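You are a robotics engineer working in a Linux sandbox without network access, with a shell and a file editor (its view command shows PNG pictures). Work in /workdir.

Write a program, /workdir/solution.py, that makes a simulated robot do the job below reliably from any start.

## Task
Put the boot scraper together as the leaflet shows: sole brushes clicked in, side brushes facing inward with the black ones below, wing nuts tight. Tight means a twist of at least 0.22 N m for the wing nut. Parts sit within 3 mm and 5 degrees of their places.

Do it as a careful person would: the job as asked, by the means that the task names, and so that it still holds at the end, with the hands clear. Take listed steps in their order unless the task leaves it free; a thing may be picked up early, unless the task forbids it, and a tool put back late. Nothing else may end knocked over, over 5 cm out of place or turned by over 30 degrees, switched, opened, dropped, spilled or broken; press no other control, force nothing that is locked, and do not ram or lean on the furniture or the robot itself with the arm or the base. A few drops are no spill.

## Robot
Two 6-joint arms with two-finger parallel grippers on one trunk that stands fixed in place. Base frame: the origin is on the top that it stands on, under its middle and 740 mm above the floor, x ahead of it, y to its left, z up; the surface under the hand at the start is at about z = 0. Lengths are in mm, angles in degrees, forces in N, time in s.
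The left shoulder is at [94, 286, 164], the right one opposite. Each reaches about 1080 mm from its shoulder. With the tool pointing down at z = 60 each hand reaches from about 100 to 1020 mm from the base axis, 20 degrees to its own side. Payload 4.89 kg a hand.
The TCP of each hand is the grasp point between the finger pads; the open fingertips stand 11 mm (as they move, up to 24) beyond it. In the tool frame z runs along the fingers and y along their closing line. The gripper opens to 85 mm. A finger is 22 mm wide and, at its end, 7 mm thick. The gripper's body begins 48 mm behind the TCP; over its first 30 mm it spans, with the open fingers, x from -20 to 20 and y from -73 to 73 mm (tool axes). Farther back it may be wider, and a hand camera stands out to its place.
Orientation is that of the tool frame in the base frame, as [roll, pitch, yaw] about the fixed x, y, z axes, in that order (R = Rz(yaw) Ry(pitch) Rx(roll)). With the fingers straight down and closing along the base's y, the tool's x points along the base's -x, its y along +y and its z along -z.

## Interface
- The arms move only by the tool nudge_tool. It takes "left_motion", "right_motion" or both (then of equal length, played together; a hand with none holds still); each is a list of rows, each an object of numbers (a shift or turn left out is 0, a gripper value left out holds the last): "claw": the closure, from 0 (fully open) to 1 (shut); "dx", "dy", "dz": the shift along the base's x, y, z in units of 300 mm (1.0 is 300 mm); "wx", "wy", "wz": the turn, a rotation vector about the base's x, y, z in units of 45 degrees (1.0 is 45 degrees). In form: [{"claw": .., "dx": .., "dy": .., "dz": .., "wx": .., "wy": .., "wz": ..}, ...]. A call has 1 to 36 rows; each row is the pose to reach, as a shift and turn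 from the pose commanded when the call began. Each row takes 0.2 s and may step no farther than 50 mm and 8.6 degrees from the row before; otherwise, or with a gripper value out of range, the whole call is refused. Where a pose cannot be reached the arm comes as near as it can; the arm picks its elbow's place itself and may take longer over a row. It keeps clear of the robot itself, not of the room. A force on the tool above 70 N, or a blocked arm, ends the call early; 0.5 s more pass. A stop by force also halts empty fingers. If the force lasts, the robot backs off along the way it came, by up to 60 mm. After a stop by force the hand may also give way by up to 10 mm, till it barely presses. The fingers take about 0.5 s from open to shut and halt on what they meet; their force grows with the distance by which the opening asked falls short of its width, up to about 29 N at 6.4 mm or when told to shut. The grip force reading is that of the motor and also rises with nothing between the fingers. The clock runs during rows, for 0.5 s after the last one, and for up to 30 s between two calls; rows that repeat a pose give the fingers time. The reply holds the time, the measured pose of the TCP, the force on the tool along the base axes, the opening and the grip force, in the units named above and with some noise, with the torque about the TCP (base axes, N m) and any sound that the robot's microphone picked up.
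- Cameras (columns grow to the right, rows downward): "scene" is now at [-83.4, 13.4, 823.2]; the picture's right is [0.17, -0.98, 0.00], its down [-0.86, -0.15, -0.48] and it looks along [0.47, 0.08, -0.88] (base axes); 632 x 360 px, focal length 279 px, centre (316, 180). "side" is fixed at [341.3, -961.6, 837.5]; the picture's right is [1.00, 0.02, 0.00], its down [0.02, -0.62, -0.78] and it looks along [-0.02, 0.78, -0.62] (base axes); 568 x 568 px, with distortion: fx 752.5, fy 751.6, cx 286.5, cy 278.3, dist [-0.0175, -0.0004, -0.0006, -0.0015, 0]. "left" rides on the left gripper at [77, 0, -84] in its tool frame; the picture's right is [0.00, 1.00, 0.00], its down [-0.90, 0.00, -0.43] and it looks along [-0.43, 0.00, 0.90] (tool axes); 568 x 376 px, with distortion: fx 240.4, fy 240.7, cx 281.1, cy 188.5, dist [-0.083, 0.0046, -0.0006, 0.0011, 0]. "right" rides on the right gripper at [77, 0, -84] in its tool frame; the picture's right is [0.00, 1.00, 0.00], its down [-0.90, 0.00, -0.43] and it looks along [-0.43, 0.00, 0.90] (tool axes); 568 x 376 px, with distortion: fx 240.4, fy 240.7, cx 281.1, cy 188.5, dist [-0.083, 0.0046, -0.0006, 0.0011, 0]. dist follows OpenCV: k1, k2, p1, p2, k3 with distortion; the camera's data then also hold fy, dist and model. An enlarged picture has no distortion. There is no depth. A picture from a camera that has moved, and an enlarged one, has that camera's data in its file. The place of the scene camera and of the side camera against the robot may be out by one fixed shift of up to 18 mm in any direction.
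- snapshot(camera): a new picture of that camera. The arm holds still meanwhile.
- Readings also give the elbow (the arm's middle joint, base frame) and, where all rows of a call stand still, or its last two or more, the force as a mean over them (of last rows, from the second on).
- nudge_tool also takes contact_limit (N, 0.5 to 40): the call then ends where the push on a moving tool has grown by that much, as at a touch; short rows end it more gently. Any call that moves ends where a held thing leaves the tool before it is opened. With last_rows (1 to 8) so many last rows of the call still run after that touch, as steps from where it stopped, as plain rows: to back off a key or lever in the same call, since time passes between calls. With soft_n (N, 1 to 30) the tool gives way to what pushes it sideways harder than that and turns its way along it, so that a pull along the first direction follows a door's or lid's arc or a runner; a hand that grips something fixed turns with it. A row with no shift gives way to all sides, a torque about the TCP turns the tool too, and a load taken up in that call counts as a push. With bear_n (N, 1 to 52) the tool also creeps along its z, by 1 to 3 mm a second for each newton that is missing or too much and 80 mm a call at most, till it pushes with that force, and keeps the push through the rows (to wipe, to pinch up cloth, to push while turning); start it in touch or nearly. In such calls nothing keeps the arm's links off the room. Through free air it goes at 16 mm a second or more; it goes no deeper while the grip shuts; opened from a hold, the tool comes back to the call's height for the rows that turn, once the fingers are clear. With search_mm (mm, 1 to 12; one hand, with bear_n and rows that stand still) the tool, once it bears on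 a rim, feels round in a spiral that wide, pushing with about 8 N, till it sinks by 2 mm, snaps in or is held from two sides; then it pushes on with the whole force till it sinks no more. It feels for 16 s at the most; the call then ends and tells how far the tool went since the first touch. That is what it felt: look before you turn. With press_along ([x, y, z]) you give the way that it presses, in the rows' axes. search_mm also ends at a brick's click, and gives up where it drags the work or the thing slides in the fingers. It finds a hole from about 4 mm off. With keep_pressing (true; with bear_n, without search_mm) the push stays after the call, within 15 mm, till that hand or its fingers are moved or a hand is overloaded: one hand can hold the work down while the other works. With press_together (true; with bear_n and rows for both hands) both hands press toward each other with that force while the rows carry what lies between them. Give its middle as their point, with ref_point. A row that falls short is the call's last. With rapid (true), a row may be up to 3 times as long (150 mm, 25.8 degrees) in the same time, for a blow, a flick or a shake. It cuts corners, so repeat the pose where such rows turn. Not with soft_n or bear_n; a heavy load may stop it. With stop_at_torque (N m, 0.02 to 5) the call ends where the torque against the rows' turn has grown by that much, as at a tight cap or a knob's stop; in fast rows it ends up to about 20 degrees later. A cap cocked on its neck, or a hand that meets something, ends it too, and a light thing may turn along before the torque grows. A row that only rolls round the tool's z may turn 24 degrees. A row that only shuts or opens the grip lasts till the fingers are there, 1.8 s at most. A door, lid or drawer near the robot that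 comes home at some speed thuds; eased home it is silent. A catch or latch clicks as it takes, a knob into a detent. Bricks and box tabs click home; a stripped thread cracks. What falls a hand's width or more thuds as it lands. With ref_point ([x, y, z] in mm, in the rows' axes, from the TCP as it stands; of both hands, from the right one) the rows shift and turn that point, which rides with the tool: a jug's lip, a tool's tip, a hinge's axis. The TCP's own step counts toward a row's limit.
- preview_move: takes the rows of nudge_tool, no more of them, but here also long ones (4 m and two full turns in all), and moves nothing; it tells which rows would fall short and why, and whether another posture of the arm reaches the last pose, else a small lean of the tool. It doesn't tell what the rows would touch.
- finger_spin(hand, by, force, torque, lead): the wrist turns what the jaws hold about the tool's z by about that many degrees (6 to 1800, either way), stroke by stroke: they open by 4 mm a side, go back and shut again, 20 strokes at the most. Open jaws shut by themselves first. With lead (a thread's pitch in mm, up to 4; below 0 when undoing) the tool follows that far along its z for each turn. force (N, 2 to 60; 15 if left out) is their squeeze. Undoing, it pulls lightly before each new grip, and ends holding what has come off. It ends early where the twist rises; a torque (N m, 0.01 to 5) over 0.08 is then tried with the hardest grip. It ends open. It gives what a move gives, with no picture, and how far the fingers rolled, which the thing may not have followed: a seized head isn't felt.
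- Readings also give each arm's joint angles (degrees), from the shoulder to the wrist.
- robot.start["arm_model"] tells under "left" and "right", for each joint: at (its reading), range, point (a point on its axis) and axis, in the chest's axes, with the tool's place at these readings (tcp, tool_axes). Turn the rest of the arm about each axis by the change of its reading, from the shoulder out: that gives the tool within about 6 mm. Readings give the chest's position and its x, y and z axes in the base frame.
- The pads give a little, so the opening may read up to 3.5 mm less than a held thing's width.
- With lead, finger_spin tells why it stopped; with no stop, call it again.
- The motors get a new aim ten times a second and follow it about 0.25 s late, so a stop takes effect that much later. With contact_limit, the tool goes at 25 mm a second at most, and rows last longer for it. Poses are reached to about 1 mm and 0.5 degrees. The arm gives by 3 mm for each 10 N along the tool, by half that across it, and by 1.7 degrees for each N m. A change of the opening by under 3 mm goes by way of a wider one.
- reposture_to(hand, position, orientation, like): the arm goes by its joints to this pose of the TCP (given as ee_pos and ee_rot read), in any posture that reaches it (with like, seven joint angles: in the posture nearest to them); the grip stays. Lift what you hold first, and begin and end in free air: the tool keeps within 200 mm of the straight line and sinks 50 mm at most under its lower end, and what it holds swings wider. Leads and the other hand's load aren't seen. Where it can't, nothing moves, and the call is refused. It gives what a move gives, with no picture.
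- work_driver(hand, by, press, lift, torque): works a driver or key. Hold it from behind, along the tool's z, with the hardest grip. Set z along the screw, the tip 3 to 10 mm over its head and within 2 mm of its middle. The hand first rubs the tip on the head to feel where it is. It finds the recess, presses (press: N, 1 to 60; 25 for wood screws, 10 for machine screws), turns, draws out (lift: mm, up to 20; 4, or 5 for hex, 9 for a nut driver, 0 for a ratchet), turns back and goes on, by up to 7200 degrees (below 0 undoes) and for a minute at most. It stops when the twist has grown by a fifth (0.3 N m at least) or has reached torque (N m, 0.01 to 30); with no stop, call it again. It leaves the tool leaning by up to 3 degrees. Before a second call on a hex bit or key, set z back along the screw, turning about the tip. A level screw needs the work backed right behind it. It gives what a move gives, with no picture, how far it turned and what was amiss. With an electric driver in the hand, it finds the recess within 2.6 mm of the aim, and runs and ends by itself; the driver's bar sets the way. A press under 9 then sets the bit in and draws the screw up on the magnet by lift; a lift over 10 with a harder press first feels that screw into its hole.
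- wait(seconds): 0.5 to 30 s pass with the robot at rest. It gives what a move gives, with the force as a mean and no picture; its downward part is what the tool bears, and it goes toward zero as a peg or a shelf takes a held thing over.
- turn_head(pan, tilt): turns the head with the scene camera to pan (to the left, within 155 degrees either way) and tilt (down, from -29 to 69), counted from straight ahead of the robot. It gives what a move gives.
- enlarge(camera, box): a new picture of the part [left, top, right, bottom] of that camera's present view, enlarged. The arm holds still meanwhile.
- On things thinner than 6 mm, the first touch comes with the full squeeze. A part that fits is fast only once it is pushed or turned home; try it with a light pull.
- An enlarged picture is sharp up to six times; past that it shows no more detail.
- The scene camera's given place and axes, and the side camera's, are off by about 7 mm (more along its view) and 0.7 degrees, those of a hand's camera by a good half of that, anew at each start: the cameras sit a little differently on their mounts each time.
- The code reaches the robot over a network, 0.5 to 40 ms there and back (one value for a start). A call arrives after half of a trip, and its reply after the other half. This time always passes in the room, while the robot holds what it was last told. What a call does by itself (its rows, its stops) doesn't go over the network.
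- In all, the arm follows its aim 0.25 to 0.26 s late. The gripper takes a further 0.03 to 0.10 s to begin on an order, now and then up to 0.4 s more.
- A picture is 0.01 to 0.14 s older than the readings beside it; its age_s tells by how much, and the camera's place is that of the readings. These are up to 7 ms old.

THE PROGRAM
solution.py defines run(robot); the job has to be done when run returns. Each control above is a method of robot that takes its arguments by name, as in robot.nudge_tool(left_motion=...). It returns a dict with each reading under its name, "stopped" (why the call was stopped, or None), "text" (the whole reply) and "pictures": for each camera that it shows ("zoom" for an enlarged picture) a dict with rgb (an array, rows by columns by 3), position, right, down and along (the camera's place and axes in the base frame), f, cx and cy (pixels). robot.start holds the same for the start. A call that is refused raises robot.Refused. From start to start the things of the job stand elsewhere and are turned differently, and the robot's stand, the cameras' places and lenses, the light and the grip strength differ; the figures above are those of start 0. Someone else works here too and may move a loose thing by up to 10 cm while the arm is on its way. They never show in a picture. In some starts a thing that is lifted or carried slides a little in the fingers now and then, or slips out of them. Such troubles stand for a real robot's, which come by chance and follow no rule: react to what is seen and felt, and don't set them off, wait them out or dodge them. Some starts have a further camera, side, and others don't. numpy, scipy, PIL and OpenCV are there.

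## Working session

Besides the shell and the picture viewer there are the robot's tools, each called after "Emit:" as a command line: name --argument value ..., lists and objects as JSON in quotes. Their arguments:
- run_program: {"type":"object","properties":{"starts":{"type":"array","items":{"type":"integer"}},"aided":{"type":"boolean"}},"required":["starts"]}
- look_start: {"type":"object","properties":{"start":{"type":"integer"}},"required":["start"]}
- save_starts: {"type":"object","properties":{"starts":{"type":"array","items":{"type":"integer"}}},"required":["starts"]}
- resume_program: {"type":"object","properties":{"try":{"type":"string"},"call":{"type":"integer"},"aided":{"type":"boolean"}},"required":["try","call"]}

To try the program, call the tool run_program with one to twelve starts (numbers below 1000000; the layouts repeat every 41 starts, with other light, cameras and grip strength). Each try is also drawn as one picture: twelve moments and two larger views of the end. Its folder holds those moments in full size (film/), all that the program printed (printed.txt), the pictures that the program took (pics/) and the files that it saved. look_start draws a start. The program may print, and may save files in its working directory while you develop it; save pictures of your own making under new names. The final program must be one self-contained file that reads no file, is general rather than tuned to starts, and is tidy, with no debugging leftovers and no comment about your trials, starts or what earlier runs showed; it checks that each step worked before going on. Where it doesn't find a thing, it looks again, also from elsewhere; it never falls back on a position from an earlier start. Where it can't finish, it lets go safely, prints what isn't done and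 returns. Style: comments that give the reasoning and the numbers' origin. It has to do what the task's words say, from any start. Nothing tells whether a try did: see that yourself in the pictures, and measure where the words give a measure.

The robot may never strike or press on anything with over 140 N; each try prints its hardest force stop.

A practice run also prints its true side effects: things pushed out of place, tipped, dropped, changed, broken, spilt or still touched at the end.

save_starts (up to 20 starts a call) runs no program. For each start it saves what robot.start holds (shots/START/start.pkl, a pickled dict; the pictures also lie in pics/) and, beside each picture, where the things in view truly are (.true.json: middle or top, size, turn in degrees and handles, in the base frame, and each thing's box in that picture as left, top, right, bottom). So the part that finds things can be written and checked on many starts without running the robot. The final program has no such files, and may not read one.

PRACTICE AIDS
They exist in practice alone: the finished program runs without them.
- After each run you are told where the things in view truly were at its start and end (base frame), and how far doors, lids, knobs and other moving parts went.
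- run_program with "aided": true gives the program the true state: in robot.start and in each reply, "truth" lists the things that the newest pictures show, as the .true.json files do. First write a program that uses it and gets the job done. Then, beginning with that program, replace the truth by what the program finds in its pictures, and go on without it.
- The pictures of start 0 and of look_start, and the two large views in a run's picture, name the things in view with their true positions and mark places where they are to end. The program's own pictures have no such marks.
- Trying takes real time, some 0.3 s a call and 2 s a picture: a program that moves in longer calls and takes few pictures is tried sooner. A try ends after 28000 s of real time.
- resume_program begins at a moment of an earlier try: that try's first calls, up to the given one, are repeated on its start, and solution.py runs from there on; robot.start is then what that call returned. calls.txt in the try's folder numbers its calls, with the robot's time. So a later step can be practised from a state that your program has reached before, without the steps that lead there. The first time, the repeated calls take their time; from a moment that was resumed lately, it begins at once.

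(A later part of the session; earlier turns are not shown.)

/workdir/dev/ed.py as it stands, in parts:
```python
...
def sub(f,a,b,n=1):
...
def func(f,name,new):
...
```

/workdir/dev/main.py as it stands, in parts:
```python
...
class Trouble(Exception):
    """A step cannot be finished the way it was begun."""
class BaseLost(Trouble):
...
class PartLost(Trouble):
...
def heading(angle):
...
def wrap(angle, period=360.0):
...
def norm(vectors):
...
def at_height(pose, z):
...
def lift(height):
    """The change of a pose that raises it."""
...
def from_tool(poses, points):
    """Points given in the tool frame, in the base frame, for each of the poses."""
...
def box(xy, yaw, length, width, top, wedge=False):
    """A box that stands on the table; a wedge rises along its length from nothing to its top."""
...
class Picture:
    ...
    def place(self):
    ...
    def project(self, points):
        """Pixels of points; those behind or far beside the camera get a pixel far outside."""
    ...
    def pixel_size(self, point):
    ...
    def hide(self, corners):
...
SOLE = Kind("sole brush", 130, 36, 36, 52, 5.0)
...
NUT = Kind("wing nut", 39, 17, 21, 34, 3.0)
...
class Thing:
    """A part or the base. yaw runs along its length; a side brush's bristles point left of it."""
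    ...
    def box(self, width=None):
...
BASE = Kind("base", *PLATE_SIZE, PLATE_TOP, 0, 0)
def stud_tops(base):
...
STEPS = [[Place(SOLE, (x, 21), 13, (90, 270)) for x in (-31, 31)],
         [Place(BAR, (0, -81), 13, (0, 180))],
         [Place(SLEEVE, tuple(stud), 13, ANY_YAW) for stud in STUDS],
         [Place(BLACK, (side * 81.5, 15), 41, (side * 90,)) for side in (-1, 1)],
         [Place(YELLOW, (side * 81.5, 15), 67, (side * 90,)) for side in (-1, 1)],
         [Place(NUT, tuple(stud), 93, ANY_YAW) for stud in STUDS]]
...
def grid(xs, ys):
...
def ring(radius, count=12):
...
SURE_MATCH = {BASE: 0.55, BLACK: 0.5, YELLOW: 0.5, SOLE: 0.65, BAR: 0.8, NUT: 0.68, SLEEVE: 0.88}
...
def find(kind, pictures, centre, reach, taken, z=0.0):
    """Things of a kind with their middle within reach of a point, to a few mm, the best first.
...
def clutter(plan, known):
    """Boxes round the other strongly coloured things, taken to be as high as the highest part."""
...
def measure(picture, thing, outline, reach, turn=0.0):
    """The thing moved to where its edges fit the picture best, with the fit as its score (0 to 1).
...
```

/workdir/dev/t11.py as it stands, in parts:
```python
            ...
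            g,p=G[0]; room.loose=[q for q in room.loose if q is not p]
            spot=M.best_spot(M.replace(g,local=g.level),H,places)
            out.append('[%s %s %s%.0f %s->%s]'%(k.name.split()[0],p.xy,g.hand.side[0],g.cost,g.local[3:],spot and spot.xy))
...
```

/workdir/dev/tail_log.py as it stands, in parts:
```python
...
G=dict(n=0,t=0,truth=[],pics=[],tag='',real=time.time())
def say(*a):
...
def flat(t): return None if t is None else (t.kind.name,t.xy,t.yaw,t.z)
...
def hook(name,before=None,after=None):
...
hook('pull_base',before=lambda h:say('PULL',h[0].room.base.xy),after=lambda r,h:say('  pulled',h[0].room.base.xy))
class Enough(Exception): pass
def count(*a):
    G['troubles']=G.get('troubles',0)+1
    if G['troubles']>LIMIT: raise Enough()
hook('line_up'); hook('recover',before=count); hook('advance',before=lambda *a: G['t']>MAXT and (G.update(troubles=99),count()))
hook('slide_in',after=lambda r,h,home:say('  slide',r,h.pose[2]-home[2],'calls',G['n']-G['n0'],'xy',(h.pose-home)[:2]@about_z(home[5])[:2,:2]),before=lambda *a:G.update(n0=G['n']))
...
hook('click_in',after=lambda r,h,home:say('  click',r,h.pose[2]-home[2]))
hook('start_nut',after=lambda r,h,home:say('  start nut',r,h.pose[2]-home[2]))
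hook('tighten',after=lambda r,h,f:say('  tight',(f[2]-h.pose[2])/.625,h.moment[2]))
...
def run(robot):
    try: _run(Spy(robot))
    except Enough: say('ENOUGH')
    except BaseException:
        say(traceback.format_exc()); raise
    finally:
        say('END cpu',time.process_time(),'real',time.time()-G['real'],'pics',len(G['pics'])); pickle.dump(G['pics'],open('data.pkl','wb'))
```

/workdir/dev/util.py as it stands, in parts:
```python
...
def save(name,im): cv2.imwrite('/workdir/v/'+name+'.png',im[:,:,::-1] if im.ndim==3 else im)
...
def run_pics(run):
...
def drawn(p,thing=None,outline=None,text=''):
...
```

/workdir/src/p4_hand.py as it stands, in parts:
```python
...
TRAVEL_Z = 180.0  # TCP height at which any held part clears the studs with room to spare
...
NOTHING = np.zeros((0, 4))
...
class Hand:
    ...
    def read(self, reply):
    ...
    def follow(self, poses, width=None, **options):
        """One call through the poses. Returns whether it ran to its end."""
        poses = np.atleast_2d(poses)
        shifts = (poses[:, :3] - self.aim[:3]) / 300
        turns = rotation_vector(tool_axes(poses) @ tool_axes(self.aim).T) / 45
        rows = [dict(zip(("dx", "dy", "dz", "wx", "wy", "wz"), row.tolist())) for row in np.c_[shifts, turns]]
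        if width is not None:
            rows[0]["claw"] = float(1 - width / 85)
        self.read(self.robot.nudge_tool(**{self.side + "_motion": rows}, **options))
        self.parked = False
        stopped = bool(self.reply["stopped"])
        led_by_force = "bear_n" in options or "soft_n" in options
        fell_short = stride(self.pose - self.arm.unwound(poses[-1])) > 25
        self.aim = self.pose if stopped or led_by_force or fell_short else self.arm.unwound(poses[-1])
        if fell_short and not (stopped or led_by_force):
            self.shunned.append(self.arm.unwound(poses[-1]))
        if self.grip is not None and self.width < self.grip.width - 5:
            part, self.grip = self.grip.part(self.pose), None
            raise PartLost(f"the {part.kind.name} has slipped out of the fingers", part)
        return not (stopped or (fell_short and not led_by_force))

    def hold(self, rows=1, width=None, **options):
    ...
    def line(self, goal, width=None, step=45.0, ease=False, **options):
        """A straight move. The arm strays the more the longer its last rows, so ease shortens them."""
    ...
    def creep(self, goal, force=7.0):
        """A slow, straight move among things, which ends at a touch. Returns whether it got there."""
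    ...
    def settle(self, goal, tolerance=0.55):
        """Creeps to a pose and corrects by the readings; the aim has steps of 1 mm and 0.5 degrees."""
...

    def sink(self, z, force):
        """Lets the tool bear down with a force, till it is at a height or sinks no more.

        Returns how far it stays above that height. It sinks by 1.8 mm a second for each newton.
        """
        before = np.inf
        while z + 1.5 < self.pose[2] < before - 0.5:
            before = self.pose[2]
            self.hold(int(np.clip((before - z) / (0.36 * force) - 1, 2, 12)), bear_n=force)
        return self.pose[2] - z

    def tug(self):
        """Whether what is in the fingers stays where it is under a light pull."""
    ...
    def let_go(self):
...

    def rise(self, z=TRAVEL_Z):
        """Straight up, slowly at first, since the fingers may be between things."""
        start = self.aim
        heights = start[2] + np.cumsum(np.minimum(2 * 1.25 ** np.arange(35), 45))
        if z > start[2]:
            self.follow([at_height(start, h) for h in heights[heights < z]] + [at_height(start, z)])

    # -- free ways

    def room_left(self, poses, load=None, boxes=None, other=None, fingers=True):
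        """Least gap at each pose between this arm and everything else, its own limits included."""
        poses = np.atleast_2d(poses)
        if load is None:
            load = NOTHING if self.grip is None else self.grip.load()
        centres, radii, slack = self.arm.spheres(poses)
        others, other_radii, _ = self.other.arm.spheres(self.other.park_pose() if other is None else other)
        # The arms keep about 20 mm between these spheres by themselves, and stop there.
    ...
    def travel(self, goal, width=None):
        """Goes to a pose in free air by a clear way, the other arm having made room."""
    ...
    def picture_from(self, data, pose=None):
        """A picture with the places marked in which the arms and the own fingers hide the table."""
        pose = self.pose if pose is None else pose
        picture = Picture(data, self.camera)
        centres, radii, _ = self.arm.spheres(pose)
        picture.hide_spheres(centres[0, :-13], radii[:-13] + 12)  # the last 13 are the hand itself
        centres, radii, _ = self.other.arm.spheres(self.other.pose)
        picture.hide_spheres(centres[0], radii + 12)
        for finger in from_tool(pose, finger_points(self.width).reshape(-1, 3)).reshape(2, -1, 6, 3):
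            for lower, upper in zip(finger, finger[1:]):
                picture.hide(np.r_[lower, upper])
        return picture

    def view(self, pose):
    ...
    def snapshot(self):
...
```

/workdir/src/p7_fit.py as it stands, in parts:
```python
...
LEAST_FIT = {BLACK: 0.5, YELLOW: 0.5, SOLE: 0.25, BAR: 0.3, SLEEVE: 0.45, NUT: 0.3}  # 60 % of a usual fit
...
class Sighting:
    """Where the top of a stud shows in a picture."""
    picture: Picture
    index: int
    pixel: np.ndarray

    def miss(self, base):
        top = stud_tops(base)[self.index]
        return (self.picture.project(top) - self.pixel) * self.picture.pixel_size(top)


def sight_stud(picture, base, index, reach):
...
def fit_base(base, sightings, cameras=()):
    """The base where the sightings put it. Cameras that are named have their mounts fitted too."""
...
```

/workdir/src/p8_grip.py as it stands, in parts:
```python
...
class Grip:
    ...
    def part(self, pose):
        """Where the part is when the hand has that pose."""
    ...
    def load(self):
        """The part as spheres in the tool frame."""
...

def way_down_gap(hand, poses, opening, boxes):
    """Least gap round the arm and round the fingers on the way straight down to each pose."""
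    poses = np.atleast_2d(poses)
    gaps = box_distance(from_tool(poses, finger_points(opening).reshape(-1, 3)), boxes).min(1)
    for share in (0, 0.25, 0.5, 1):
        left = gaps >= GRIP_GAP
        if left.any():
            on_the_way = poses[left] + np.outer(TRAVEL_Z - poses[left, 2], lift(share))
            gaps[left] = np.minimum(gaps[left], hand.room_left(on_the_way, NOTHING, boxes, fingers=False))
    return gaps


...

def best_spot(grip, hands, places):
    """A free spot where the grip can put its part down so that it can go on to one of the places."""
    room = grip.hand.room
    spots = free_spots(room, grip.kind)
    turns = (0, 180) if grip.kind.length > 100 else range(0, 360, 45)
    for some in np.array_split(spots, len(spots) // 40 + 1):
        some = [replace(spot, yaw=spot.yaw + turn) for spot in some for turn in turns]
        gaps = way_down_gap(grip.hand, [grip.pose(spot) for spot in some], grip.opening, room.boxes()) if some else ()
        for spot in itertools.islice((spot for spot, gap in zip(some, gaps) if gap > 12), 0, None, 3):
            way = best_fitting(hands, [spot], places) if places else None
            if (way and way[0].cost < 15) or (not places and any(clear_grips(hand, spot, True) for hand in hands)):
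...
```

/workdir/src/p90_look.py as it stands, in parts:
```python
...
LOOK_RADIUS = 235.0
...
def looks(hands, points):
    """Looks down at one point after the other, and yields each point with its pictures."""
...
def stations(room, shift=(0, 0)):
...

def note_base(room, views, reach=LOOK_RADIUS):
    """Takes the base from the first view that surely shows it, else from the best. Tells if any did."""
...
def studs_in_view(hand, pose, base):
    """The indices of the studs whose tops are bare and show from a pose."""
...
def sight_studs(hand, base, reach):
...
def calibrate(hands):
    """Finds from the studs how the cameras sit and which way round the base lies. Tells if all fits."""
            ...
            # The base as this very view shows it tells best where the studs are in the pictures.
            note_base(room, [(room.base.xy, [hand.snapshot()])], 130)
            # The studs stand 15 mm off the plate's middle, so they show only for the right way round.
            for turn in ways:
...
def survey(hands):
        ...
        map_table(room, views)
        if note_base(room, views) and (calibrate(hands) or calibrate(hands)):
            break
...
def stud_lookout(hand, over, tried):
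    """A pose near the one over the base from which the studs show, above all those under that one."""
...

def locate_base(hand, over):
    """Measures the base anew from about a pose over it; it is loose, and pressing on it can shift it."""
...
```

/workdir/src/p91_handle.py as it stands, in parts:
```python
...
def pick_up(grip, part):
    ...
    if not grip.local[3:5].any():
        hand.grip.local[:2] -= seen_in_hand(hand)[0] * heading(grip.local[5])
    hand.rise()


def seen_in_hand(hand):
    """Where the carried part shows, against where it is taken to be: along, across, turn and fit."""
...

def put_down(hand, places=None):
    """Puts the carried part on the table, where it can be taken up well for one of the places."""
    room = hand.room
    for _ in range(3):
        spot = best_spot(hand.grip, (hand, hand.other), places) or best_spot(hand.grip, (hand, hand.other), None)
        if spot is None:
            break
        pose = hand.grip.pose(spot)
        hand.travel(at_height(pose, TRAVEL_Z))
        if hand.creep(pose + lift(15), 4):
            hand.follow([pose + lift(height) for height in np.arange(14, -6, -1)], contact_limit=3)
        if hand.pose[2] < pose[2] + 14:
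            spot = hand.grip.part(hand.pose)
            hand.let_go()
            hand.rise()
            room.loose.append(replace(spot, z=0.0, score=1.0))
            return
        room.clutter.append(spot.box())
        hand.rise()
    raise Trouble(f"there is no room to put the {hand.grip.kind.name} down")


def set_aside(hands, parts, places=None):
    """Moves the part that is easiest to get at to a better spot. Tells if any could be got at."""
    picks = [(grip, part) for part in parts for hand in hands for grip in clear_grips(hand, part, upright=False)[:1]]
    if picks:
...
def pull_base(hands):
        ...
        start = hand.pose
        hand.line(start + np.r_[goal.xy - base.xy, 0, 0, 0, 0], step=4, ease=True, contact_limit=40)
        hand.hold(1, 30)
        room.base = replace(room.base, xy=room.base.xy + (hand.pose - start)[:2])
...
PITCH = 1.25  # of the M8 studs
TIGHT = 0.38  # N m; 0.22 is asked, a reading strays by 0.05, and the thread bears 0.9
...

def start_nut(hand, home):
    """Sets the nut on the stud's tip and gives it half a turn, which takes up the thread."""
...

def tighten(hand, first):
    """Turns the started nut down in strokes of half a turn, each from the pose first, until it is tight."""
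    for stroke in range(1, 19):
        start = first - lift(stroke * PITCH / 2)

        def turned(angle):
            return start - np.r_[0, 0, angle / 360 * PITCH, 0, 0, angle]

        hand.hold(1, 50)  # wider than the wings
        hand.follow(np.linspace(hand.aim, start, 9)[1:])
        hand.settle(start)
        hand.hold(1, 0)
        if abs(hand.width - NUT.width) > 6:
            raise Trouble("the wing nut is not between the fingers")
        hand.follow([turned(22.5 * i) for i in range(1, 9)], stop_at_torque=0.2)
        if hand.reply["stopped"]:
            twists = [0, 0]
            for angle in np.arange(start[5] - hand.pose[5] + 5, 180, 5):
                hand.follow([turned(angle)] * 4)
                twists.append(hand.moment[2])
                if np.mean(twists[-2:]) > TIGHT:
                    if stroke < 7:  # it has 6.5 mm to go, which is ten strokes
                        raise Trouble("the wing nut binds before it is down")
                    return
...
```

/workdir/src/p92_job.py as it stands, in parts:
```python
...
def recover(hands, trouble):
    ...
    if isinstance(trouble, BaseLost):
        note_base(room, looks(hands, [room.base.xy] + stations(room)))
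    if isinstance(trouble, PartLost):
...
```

```bash
cd /workdir/dev; cat > t22.py <<'E'
from util import *
import main as M
np.set_printoptions(precision=1,suppress=True,linewidth=170)
P=[p for p in run_pics('019_start5') if 215<p.n<=233]; ims=[]
for p in P:
    if p.meta['how']=='zoom':
        tops=M.stud_tops(p.base); i=np.argmin(M.norm(p.project(tops)-p.centre*0-np.array(p.rgb.shape[1::-1])/2))
        st=M.measure(p,M.Thing(M.BASE,tops[i][:2],0,tops[i][2]),M.STUD_OUTLINE,4 if p.n<221 else 10); print(p.n,i,st.xy-tops[i][:2],round(st.score,2),p.base.xy,p.base.yaw,p.pose)
        ims.append(drawn(p,st,M.STUD_OUTLINE))
    else: ims.append(drawn(p))
save('a',grid(ims[:12],4,(320,212)))
E
python3 t22.py; cd ../runs; awk '$1>=160 && $1<=176' 019_start5/all.txt | cut -c1-150;
```

```text
218 0 [-2.1 -0.4] 0.64 [353.2 284.2] 270.5273830071431 [316.4 188.9 180.6  -0.1   0.1  30.4]
219 2 [-1.8  0.9] 0.6 [353.2 284.2] 270.5273830071431 [316.4 188.9 180.6  -0.1   0.1  30.4]
221 0 [-1.3  0.3] 0.25 [329.7 283. ] 270.87660727542664 [316.4 188.9 180.6  -0.1   0.1  30.4]
222 2 [ 8.1 -2.4] 0.21 [329.7 283. ] 270.87660727542664 [316.4 188.9 180.6  -0.1   0.1  30.4]
225 0 [-3.5 -2.4] 0.46 [331.8 282.5] 272.16377443336324 [342.8 215.7 180.9  -0.1   0.2  30.4]
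226 2 [ 6.4 -0.3] 0.23 [331.8 282.5] 272.16377443336324 [342.8 215.7 180.9  -0.1   0.2  30.4]
227 3 [-6.6  3.9] 0.31 [331.8 282.5] 272.16377443336324 [342.8 215.7 180.9  -0.1   0.2  30.4]
230 0 [-8.6 -5.4] 0.31 [331.8 282.5] 272.16377443336324 [293.2 114.  180.5   0.1   0.1  30.3]
231 1 [10.3 -5.3] 0.22 [331.8 282.5] 272.16377443336324 [293.2 114.  180.5   0.1   0.1  30.3]
232 2 [ 5.  -0.5] 0.32 [331.8 282.5] 272.16377443336324 [293.2 114.  180.5   0.1   0.1  30.3]
233 3 [-8.2 -0.1] 0.4 [331.8 282.5] 272.16377443336324 [293.2 114.  180.5   0.1   0.1  30.3]
 160   246   in hand [-0.31  0.84  0.23  0.53] w 12.10 true-est [-0.1  0.4] dz 0.2 yaw 0.3 tilt 0
   161 247.6 l r5 {'contact_limit': 7.0} [271.5, 285.3, 76.2] [-180.0, 0.0, -89.3] F [0.0, 0.2, -2.0] M [-0.03, -0.03, -0.03] w 12.1  
   162 248.3 l r1  [270.7, 284.9, 78.0] [-180.0, 0.0, -89.3] F [-0.3, 0.1, -1.9] M [-0.03, 0.0, 0.03] w 12.1  
   163 251.2 l r12 {'bear_n': 2.2} [271.2, 285.3, 71.7] [-179.6, 0.0, -89.6] F [2.5, 0.0, 1.7] M [0.2, -0.08, -0.09] w 12.1  
   164 254.2 l r12 {'bear_n': 2.2} [270.8, 285.1, 72.0] [-179.5, -0.1, -89.6] F [2.7, 0.6, 1.2] M [0.15, -0.09, -0.17] w 12.1  
   165 255.3 l r3 {'contact_limit': 7.0} [270.8, 284.6, 73.3] [179.9, -0.4, -89.5] F [-0.1, -0.3, -1.4] M [0.06, -0.02, 0.01] w 12.1  
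   166 256.1 l r1  [271.2, 283.6, 74.3] [179.7, 0.1, -89.5] F [0.8, 0.4, -0.7] M [-0.01, 0.0, 0.05] w 12.1  
   167 259.0 l r12 {'bear_n': 2.2} [271.4, 283.6, 72.8] [179.7, -0.1, -89.6] F [-0.6, 1.2, 1.0] M [-0.08, -0.02, -0.02] w 12.1  
   168 262.0 l r12 {'bear_n': 2.2} [271.4, 283.6, 72.8] [179.7, -0.2, -89.5] F [0.2, 0.4, 0.4] M [-0.15, -0.01, -0.01] w 12.1  
   169 263.1 l r3 {'contact_limit': 7.0} [271.1, 285.8, 74.3] [-179.9, 0.2, -89.0] F [0.2, -0.4, -1.1] M [0.02, 0.0, 0.02] w 12.1  
   170 263.9 l r1  [270.8, 285.8, 74.9] [-179.9, 0.2, -89.5] F [0.0, 0.1, -1.1] M [-0.01, -0.02, -0.01] w 12.1  
   171 266.8 l r12 {'bear_n': 2.2} [270.3, 285.7, 72.9] [-179.8, 0.2, -89.4] F [2.4, 1.0, 0.2] M [0.06, -0.03, 0.01] w 12.1  
   172 269.8 l r12 {'bear_n': 2.2} [270.5, 285.8, 72.8] [-179.9, 0.2, -89.5] F [0.8, -0.6, -0.3] M [0.09, 0.0, -0.06] w 12.1  
   173 270.9 l r3 {'contact_limit': 7.0} [271.8, 285.2, 74.2] [-179.9, 0.2, -89.5] F [1.0, 0.0, -1.4] M [-0.01, 0.0, 0.0] w 12.1  
   174 273.9 l r12 {'bear_n': 2.2} [272.1, 284.6, 68.1] [179.8, 0.0, -89.6] F [1.9, 0.8, -2.0] M [0.0, 0.0, -0.07] w 12.1  
   175 276.8 l r12 {'bear_n': 2.2} [272.0, 285.1, 60.7] [179.9, 0.0, -89.7] F [1.0, 0.6, -1.3] M [-0.06, -0.06, -0.07] w 12.1  
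   176 278.4 l r5 {'bear_n': 2.2} [272.4, 284.7, 57.0] [179.8, 0.0, -89.6] F [1.3, 0.1, -1.3] M [0.01, -0.01, -0.07] w 12.1  
 176   278   slide True 1.48 calls 14 xy [-0.2 -1.4]
```

View /workdir/v/a.png

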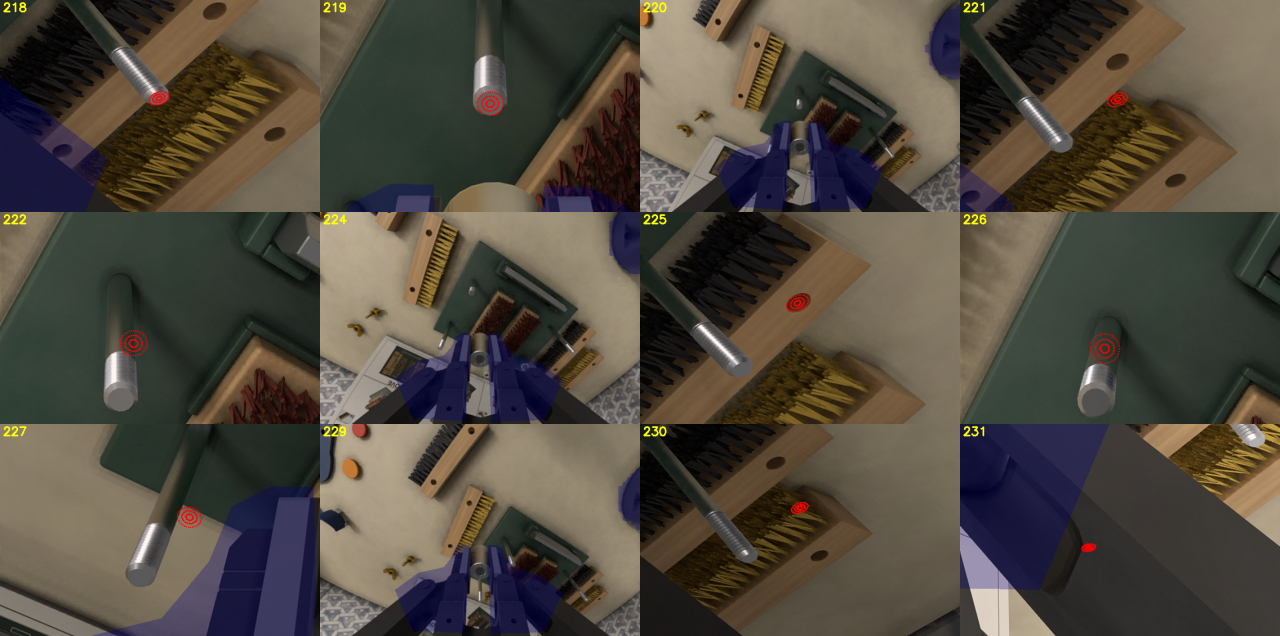

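```bash
cd /workdir/dev; python3 - <<'E'
import re,glob,collections,numpy as np
for f in sorted(glob.glob('/workdir/runs/019_*/log.txt')):
    D=collections.defaultdict(list)
    for l in open(f):
        if 'PICK' in l: w=l.split(); side,kind=w[3],w[4]
        elif 'in hand' in l:
            v=[float(x) for x in re.findall(r'-?\d+\.?\d*',l.split('in hand')[1])]; D[side,{'black':'side','yellow':'side'}.get(kind,kind)].append(v[1])
    print(f[18:25],' '.join('%s.%s %.1f±%.1f'%(k[0][0],k[1][:4],np.median(v),np.std(v)) for k,v in sorted(D.items())))
E
cat > t23.py <<'E'
from util import *
import main as M
P=[p for r in ('019_start5','019_start8') for p in run_pics(r) if p.meta['how']=='snapshot']
W={round(p.meta['width']):p for p in P}; print(list(W)); ims=[]
for w in sorted(W)[::max(1,len(W)//4)][:4]:
    p=W[w]; im=drawn(p,text='w%d'%w)
    for x in(-20,20):
        for y in(-73,-60,-45,45,60,73):
            for z in(-35,-48,-60):
                u=p.project(M.from_tool(p.pose,np.array([[x,y,z]],float))[0]); cv2.circle(im,tuple(np.round(u).astype(int)),3,{-35:(255,0,0),-48:(0,255,0),-60:(255,255,0)}[z],-1 if x>0 else 1)
    ims.append(im)
save('a',grid(ims,2))
E
python3 t23.py
```

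```text
start1/ l.scra 0.2±0.0 l.side -0.7±0.5 l.slee -0.4±0.3 l.sole 0.4±0.3 l.wing 0.4±0.3 r.side -0.2±0.1 r.slee 0.0±0.1 r.sole 0.5±0.0 r.wing -0.1±0.2
start10 l.side 0.3±0.2 l.slee -2.3±2.4 l.sole 0.3±0.1 r.scra -0.2±0.3 r.side -0.2±0.0 r.slee 0.1±0.2 r.sole -0.3±0.0 r.wing -0.0±0.2
start11 l.scra -0.0±0.2 l.slee 0.3±0.1 l.sole 0.0±0.2 r.side 0.1±0.1 r.slee -0.0±0.1
start12 l.sole 0.1±0.3 r.scra 0.5±0.2
start2/ l.side -0.5±0.6 l.slee 0.0±0.1 l.sole 0.3±0.3 l.wing -0.4±0.0 r.scra -0.2±0.0 r.slee -0.3±0.2 r.sole -0.5±0.4
start3/ l.sole 0.1±0.2
start5/ l.scra 0.7±0.1 l.side 0.6±0.3 l.slee 0.9±0.3 l.sole 1.0±0.4 l.wing 1.1±0.2
start7/ l.sole 0.4±0.0 r.scra 0.1±0.1 r.side -0.1±0.3 r.slee 0.1±0.1 r.sole -0.9±0.0 r.wing 0.1±0.4
start8/ l.wing -0.6±0.2 r.scra -0.7±0.1 r.side -0.5±0.3 r.slee -0.5±0.1 r.sole -0.8±0.5 r.wing -0.6±0.1
start9/ 
[85, 18, 26, 64]
```

View /workdir/v/a.png

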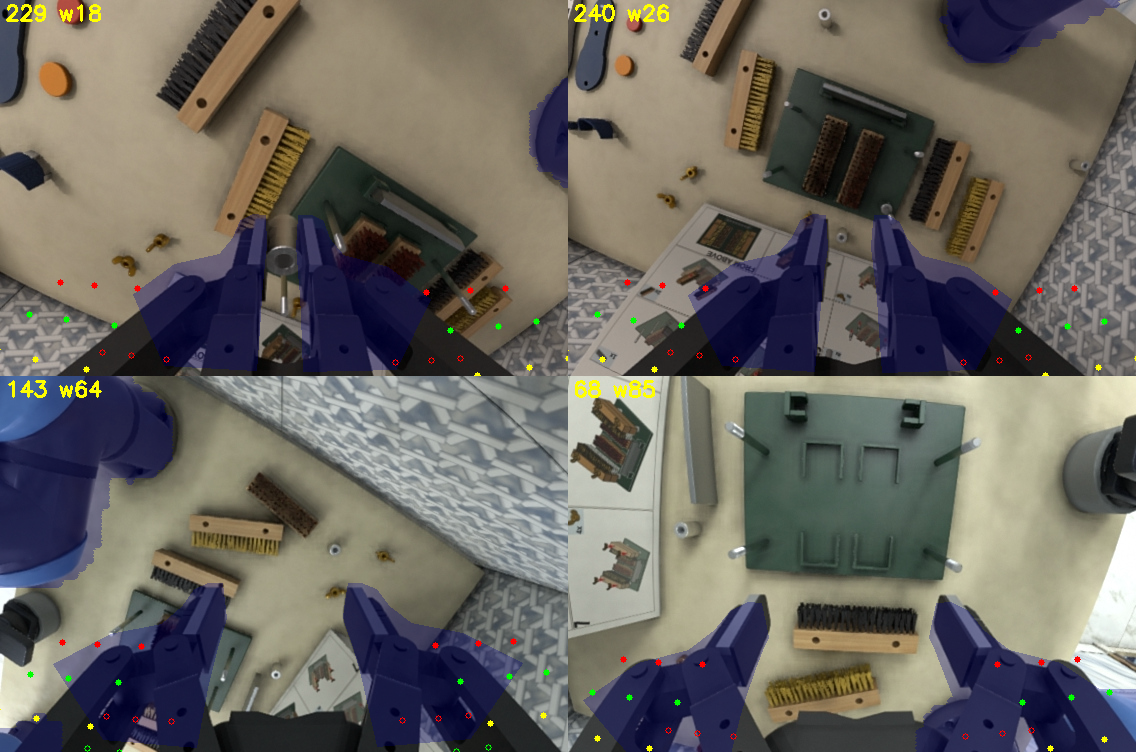

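```bash
cd /workdir/dev; python3 - <<'E'
from ed import *
sub('p4_hand.py','''                picture.hide(np.r_[lower, upper])
''','''                picture.hide(np.r_[lower, upper])
        picture.hide(from_tool(pose, np.array(list(itertools.product((-20, 20), (-73, 73), (-46, -62))))))  # the body
''')
sub('p4_hand.py','''        self.read(self.robot.nudge_tool(**{self.side + "_motion": rows}, **options))
''','''        try:
            self.read(self.robot.nudge_tool(**{self.side + "_motion": rows}, **options))
        except self.robot.Refused as refusal:
            raise Trouble(f"a move was refused: {refusal}") from refusal
''')
sub('p4_hand.py','''    def sink(self, z, force):''','''    def roll(self, angle, drop=0.0, **options):
        """Turns about the tool's own axis, for which a row allows 24 degrees."""
        count = int(abs(angle) / 23) + 1
        return self.follow(self.aim + np.outer(np.arange(1, count + 1) / count, [0, 0, -drop, 0, 0, angle]), **options)

    def sink(self, z, force):''')
sub('p4_hand.py','''    # -- free ways
''','''    def lift_out(self):
        """Rises with a part. One that lies under the bulge of a shoulder is first drawn aside."""
        shifts = np.pad(np.r_[[[0, 0]], ring(15), ring(30), ring(50)], ((0, 0), (0, 4)))
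        furniture = self.room.furniture()
        gaps = np.array([self.room_left(np.linspace(self.aim + shift + lift(40), at_height(self.aim + shift, TRAVEL_Z), 6),
                                        boxes=furniture, fingers=False).min() for shift in shifts])
        shift = shifts[np.argmax(np.minimum(gaps, 1) - 0.05 * norm(shifts))]
        if shift.any():
            self.creep(self.aim + shift + lift(15))
        self.rise()

    # -- free ways
''')
sub('p7_fit.py','''    pixel: np.ndarray

    def miss(self, base):
        top = stud_tops(base)[self.index]
        return (self.picture.project(top) - self.pixel) * self.picture.pixel_size(top)
''','''    pixel: np.ndarray
    weight: float = 1.0

    def miss(self, base):
        top = stud_tops(base)[self.index]
        return (self.picture.project(top) - self.pixel) * self.picture.pixel_size(top) * self.weight
''')
func('p90_look.py','note_base','''
def find_base(room, views, reach=LOOK_RADIUS):
    """The base as the first view shows it that surely does, else as the best one does, or None."""
    found = []
    for xy, pictures in views:
        found += find(BASE, pictures, xy, reach, room.furniture())
        if any(base.score > SURE_MATCH[BASE] for base in found):
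            break
    if not found:
        return None
    base = max(found, key=lambda base: base.score)
    before = room.base or base
    return replace(base, yaw=before.yaw + wrap(base.yaw - before.yaw, 180))


def glance_at_base(hand):
    base = hand.room.base
    return find_base(hand.room, [(base.xy, [hand.snapshot()])], 130) or base
''')
sub('p90_look.py','''            note_base(room, [(room.base.xy, [hand.snapshot()])], 130)
            # The studs stand''','''            room.base = glance_at_base(hand)
            # The studs stand''')
sub('p90_look.py','''        if note_base(room, views) and (calibrate(hands) or calibrate(hands)):''','''        room.base = find_base(room, views)
        if room.base and (calibrate(hands) or calibrate(hands)):''')
func('p90_look.py','locate_base','''
def base_by_studs(hand, guess, reach, near):
    """The base as its studs show it, within reach of a guess, or None. Studs near a point count most."""
    sightings = [replace(sighting, weight=100 / (60 + norm(stud_tops(guess)[sighting.index, :2] - near)))
                 for sighting in sight_studs(hand, guess, reach)]
    least = np.clip(len(studs_in_view(hand, hand.pose, guess)), 1, 2)  # two check each other
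    for count in range(len(sightings), least - 1, -1):
        for some in itertools.combinations(sightings, count):
            base = fit_base(guess, some)
            if max(norm(sighting.miss(base)) for sighting in some) < 0.8:
                return base
    return None


def locate_base(hand, over):
    """Measures the base anew from about a pose over it; it is loose, and pressing on it can shift it."""
    room, tried = hand.room, []
    for reach in (4, 8, 12):
        tried.append(stud_lookout(hand, over, tried))
        hand.travel(tried[-1])
        base = base_by_studs(hand, room.base, reach, over[:2]) or base_by_studs(hand, glance_at_base(hand), 12, over[:2])
        if base:
            room.base = base
            return
    raise BaseLost("the studs are not where they were")
''')
sub('p92_job.py','''        note_base(room, looks(hands, [room.base.xy] + stations(room)))''','''        room.base = find_base(room, looks(hands, [room.base.xy] + stations(room))) or room.base''')
sub('p91_handle.py','''        hand.grip.local[:2] -= seen_in_hand(hand)[0] * heading(grip.local[5])
    hand.rise()
''','''        along, across, _, fit = seen_in_hand(hand)
        if fit > LEAST_FIT[part.kind]:
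            hand.grip.local[:2] -= along * heading(grip.local[5])
            # What shows beside the middle between the pads is an error of the camera's place.
            hand.camera.mount[0] -= 0.5 * np.clip(across, -1, 1) * (part.kind is not SOLE)
    hand.lift_out()
''')
func('p91_handle.py','put_down','''
def put_down(hand, places=None):
    """Puts the carried part on the table, where it can be taken up well for one of the places."""
    room, early_touches = hand.room, []
    for _ in range(4):
        spot = best_spot(hand.grip, places) or best_spot(hand.grip, None)
        if spot is None:
            break
        pose = hand.grip.pose(spot)
        hand.travel(at_height(pose, TRAVEL_Z))
        if hand.creep(pose + lift(15), 4):
            hand.follow([pose + lift(height) for height in np.arange(14, -10, -1)], contact_limit=3)
        early = hand.pose[2] - pose[2]
        # A part that hangs low or askew in the fingers touches early too, but at any spot alike.
        if early < 14 or any(abs(early - other) < 8 for other in early_touches):
            hand.sink(pose[2] + 2, 5)
            hand.let_go()
            hand.rise()
            room.loose.append(replace(spot, score=1.0))
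            return
        early_touches.append(early)
        room.clutter.append(spot.box())
        hand.rise()
    raise Trouble(f"there is no room to put the {hand.grip.kind.name} down")
''')
sub('p91_handle.py','''        hand.line(start + np.r_[goal.xy - base.xy, 0, 0, 0, 0], step=4, ease=True, contact_limit=40)
''','''        hand.line(start + np.r_[goal.xy - base.xy + 4 * pull, 2, 0, 0, 0], step=2)  # 25 N, under which the arm gives by 4
        hand.aim = hand.pose
''')
func('p91_handle.py','start_nut','''
def start_nut(hand):
    """Sets the nut on the stud's tip and gives it half a turn, which takes up the thread."""
    hand.hold(10, bear_n=2.5)
    nut = hand.grip.part(hand.pose)
    hand.follow([hand.grip.pose(replace(nut, yaw=nut.yaw - 22.5 * i)) for i in range(1, 9)], bear_n=3, stop_at_torque=0.3)
    return hand.tug()
''')
sub('p91_handle.py','start_nut(hand, home)','start_nut(hand)')
func('p91_handle.py','tighten','''
def tighten(hand, first):
    """Turns the started nut down in strokes of half a turn, each from the pose first, until it is tight."""
    for stroke in range(1, 19):
        start = first - lift(stroke * PITCH / 2)
        hand.hold(1, 50)  # wider than the wings
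        hand.roll(start[5] - hand.aim[5])
        hand.settle(start, 0.8)
        hand.hold(1, 0)
        if hand.width < NUT.width - 5:
            raise PartLost("the wing nut is not between the fingers", Thing(NUT, first[:2], 0))
        if hand.roll(-180, PITCH / 2, stop_at_torque=0.2):
            continue
        twists = [0]
        while hand.aim[5] > start[5] - 180:  # at rest the reading is a mean, and a true one
            hand.follow([hand.aim - [0, 0, 0, 0, 0, 5]] * 4)
            twists.append(hand.moment[2])
            if np.mean(twists[-2:]) > TIGHT:
                if stroke < 7:  # it has 6.5 mm to go, which is ten strokes
                    raise Trouble("the wing nut binds before it is down")
                return
    raise Trouble("the wing nut does not get tight")
''')
sub('p8_grip.py','''def way_down_gap(hand, poses, opening, boxes):''','''def way_down_gap(hand, poses, opening, boxes, load=NOTHING):''')
sub('p8_grip.py','''hand.room_left(on_the_way, NOTHING, boxes, fingers=False)''','''hand.room_left(on_the_way, load, boxes, fingers=False)''')
sub('p8_grip.py','''def best_spot(grip, hands, places):''','''def best_spot(grip, places):''')
sub('p8_grip.py','''    room = grip.hand.room
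    spots = free''','''    room, hands = grip.hand.room, (grip.hand, grip.hand.other)
    spots = free''')
sub('p8_grip.py','''grip.opening, room.boxes()) if some else ()''','''grip.opening, room.boxes(),
                            grip.load()) if some else ()''')
E
sed -i 's/M.best_spot(M.replace(g,local=g.level),H,places)/M.best_spot(M.replace(g,local=g.level),places)/' t11.py
python3 - <<'E'
s=open('/workdir/dev/tail_log.py').read()
s=s.replace("hook('start_nut',after=lambda r,h,home:say('  start nut',r,h.pose[2]-home[2]))","hook('start_nut',after=lambda r,h:say('  start nut',r,h.grip.part(h.pose).z))")
s=s.replace("""    G['troubles']=G.get('troubles',0)+1
""","""    G['troubles']=G.get('troubles',0)+1
    if a: G['states'].append(state(a[0]))
""")
s=s.replace("class Enough","""G['states']=[]
def state(H):
    r=H[0].room
    return dict(n=G['n'],corner=r.corner,fixtures=r.fixtures,clutter=list(r.clutter),base=flat(r.base),loose=[flat(p)+(p.score,) for p in r.loose],filled=[[i for i,q in enumerate(itertools.chain(*STEPS)) if q==p][0] for p in r.filled],
        hands=[dict(pose=h.pose,aim=h.aim,shunned=list(h.shunned),grip=h.grip and (h.grip.kind.name,h.grip.local,h.grip.opening,h.grip.width)) for h in H])
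class Enough""")
s=s.replace("pickle.dump(G['pics'],open('data.pkl','wb'))","pickle.dump(G['pics'],open('data.pkl','wb')); pickle.dump(G['states'],open('states.pkl','wb'))")
open('/workdir/dev/tail_log.py','w').write(s)
E
./build.sh tail_log.py; python3 t11.py 1 3 5 7 11 12 9 13 14 15 16 17 18 19 2>&1 | cut -c1-420
```

```text
1 11s DRAG 45 [array([95., 65.])] way:['yellow side brush'] [sole [144. 613.] l12 [ -0. -12.   0.]->[120. 156.]] [sleeve [346. 667.] l0 [0. 0. 0.]->[470. 231.]]
3 11s DRAG 32 [array([-95.,  65.])] way:['black side brush'] (sole brush 47) [scraper [463. 461.] l0 [0. 0. 0.]->[495. 331.]] (sleeve 33) [wing [634. 100.] l17 [  0.  12. 180.]->[320. 581.]] [wing [123. 612.] l46 [-12.  34.  20.]->[295. 581.]]
5 11s (sole brush 44) [sole [208. 559.] l24 [ -0. -24.   0.]->[145. 181.]] [sleeve [221. 694.] l24 [ -0. -24.   0.]->[195. 206.]] [black [349. 454.] l58 [15.  0.  0.]->[170. 181.]] (yellow side brush 36) [wing [570. 658.] l12 [ -0. -12.   0.]->[370. 106.]]
7 17s DRAG 45 [array([ 95., -35.])] way:[] (sole brush 43) [sole [ 249. -290.] r47 [15.  0.  0.]->[ 120. -119.]] (scraper bar 47) [sleeve [ 667. -200.] l12 [-12.   0. 270.]->[445. -19.]] (wing nut 40) (wing nut 54) [wing [584. 397.] l22 [ -4. -11. 160.]->[245. -94.]] [wing [395. 489.] r34 [ -8. -23. -20.]->[245. -94.]]
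11 12s [sole [265. 503.] l30 [-15.   0. 180.]->[120. -96.]] (sleeve 48) [sleeve [571. 384.] l52 [-8.  8. 45.]->[420. 129.]] [black [222. 313.] r36 [ -0. -12.   0.]->[ 270. -171.]] [wing [507. 514.] l24 [ -0. -24.   0.]->[245. 304.]]
12 11s DRAG 20 [array([95., 65.])] way:[] [sleeve [607. 527.] l25 [ 21. -12.  60.]->[470. 256.]] (black side brush 52) [yellow [276. 101.] l59 [15.  0.  0.]->[320. 456.]] [wing [253. 696.] l34 [ -8.  23. 200.]->[145. 181.]] [wing [615.   8.] l34 [-8. 23. 20.]->[270.  81.]]
9 13s [sole [549. 467.] l24 [  0.  24. 180.]->[470. 404.]] [sole [ 298. -235.] l80 [0. 0. 0.]->[470. 404.]] (yellow side brush 53) [yellow [280. 457.] l12 [ -0. -12.   0.]->[220. -71.]] [wing [396. 492.] l20 [ -0. -12.   0.]->[420. 129.]]
13 8s (sole brush 43) [sleeve [484. 458.] l24 [  6. -23.  15.]->[445.  77.]] (yellow side brush 48) (wing nut 37) [wing [377. 487.] r69 [-24.   0. 270.]->[295. 252.]]
14 11s DRAG 32 [array([ 95., -35.])] way:[] [sole [265. 467.] r18 [ -0. -12. 180.]->[ 120. -119.]] (wing nut 47) [wing [452. 176.] l22 [-4. 11. 20.]->[295. 231.]]
15 9s (sole brush 47) (black side brush 51) [yellow [282. -37.] l40 [15.  0.  0.]->[270. -67.]] (wing nut 34) [wing [484. 488.] l12 [ -0. -12.   0.]->[420. 108.]]
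16 11s [sole [251. 553.] l16 [ -8.   0. 180.]->[120. -94.]] [sleeve [367. 604.] l24 [ 17. -17.  45.]->[445. 306.]] [yellow [298. 431.] l12 [ 0. 12.  0.]->[295. 356.]] (wing nut 34)
17 14s [sole [611. 413.] l28 [ 8. 12.  0.]->[145.  56.]] (scraper bar 47) [sleeve [275. 449.] r12 [ -0. -12.   0.]->[145.  81.]] [sleeve [ 559. -171.] l12 [ -0. -12.   0.]->[145.  56.]] [wing [370. 465.] l24 [ -0. -24.   0.]->[320. -94.]] [wing [ 221. -320.] l57 [12. -0. 90.]->[270. 256.]]
18 10s DRAG 45 [array([-95.,  65.])] way:[] (scraper bar 47) [black [209. 599.] l12 [ -0. -12.   0.]->[295. 631.]] [wing [325. 800.] l24 [ -0. -24.   0.]->[345. 606.]]
19 14s [sole [ 216. -276.] l24 [ -0. -24.   0.]->[145.   6.]] [sole [475. 438.] r36 [ 0. 36.  0.]->[145.   6.]] [sleeve [235. 445.] r12 [ -0. -12.   0.]->[145.  81.]] (yellow side brush 34) (wing nut 41)
```

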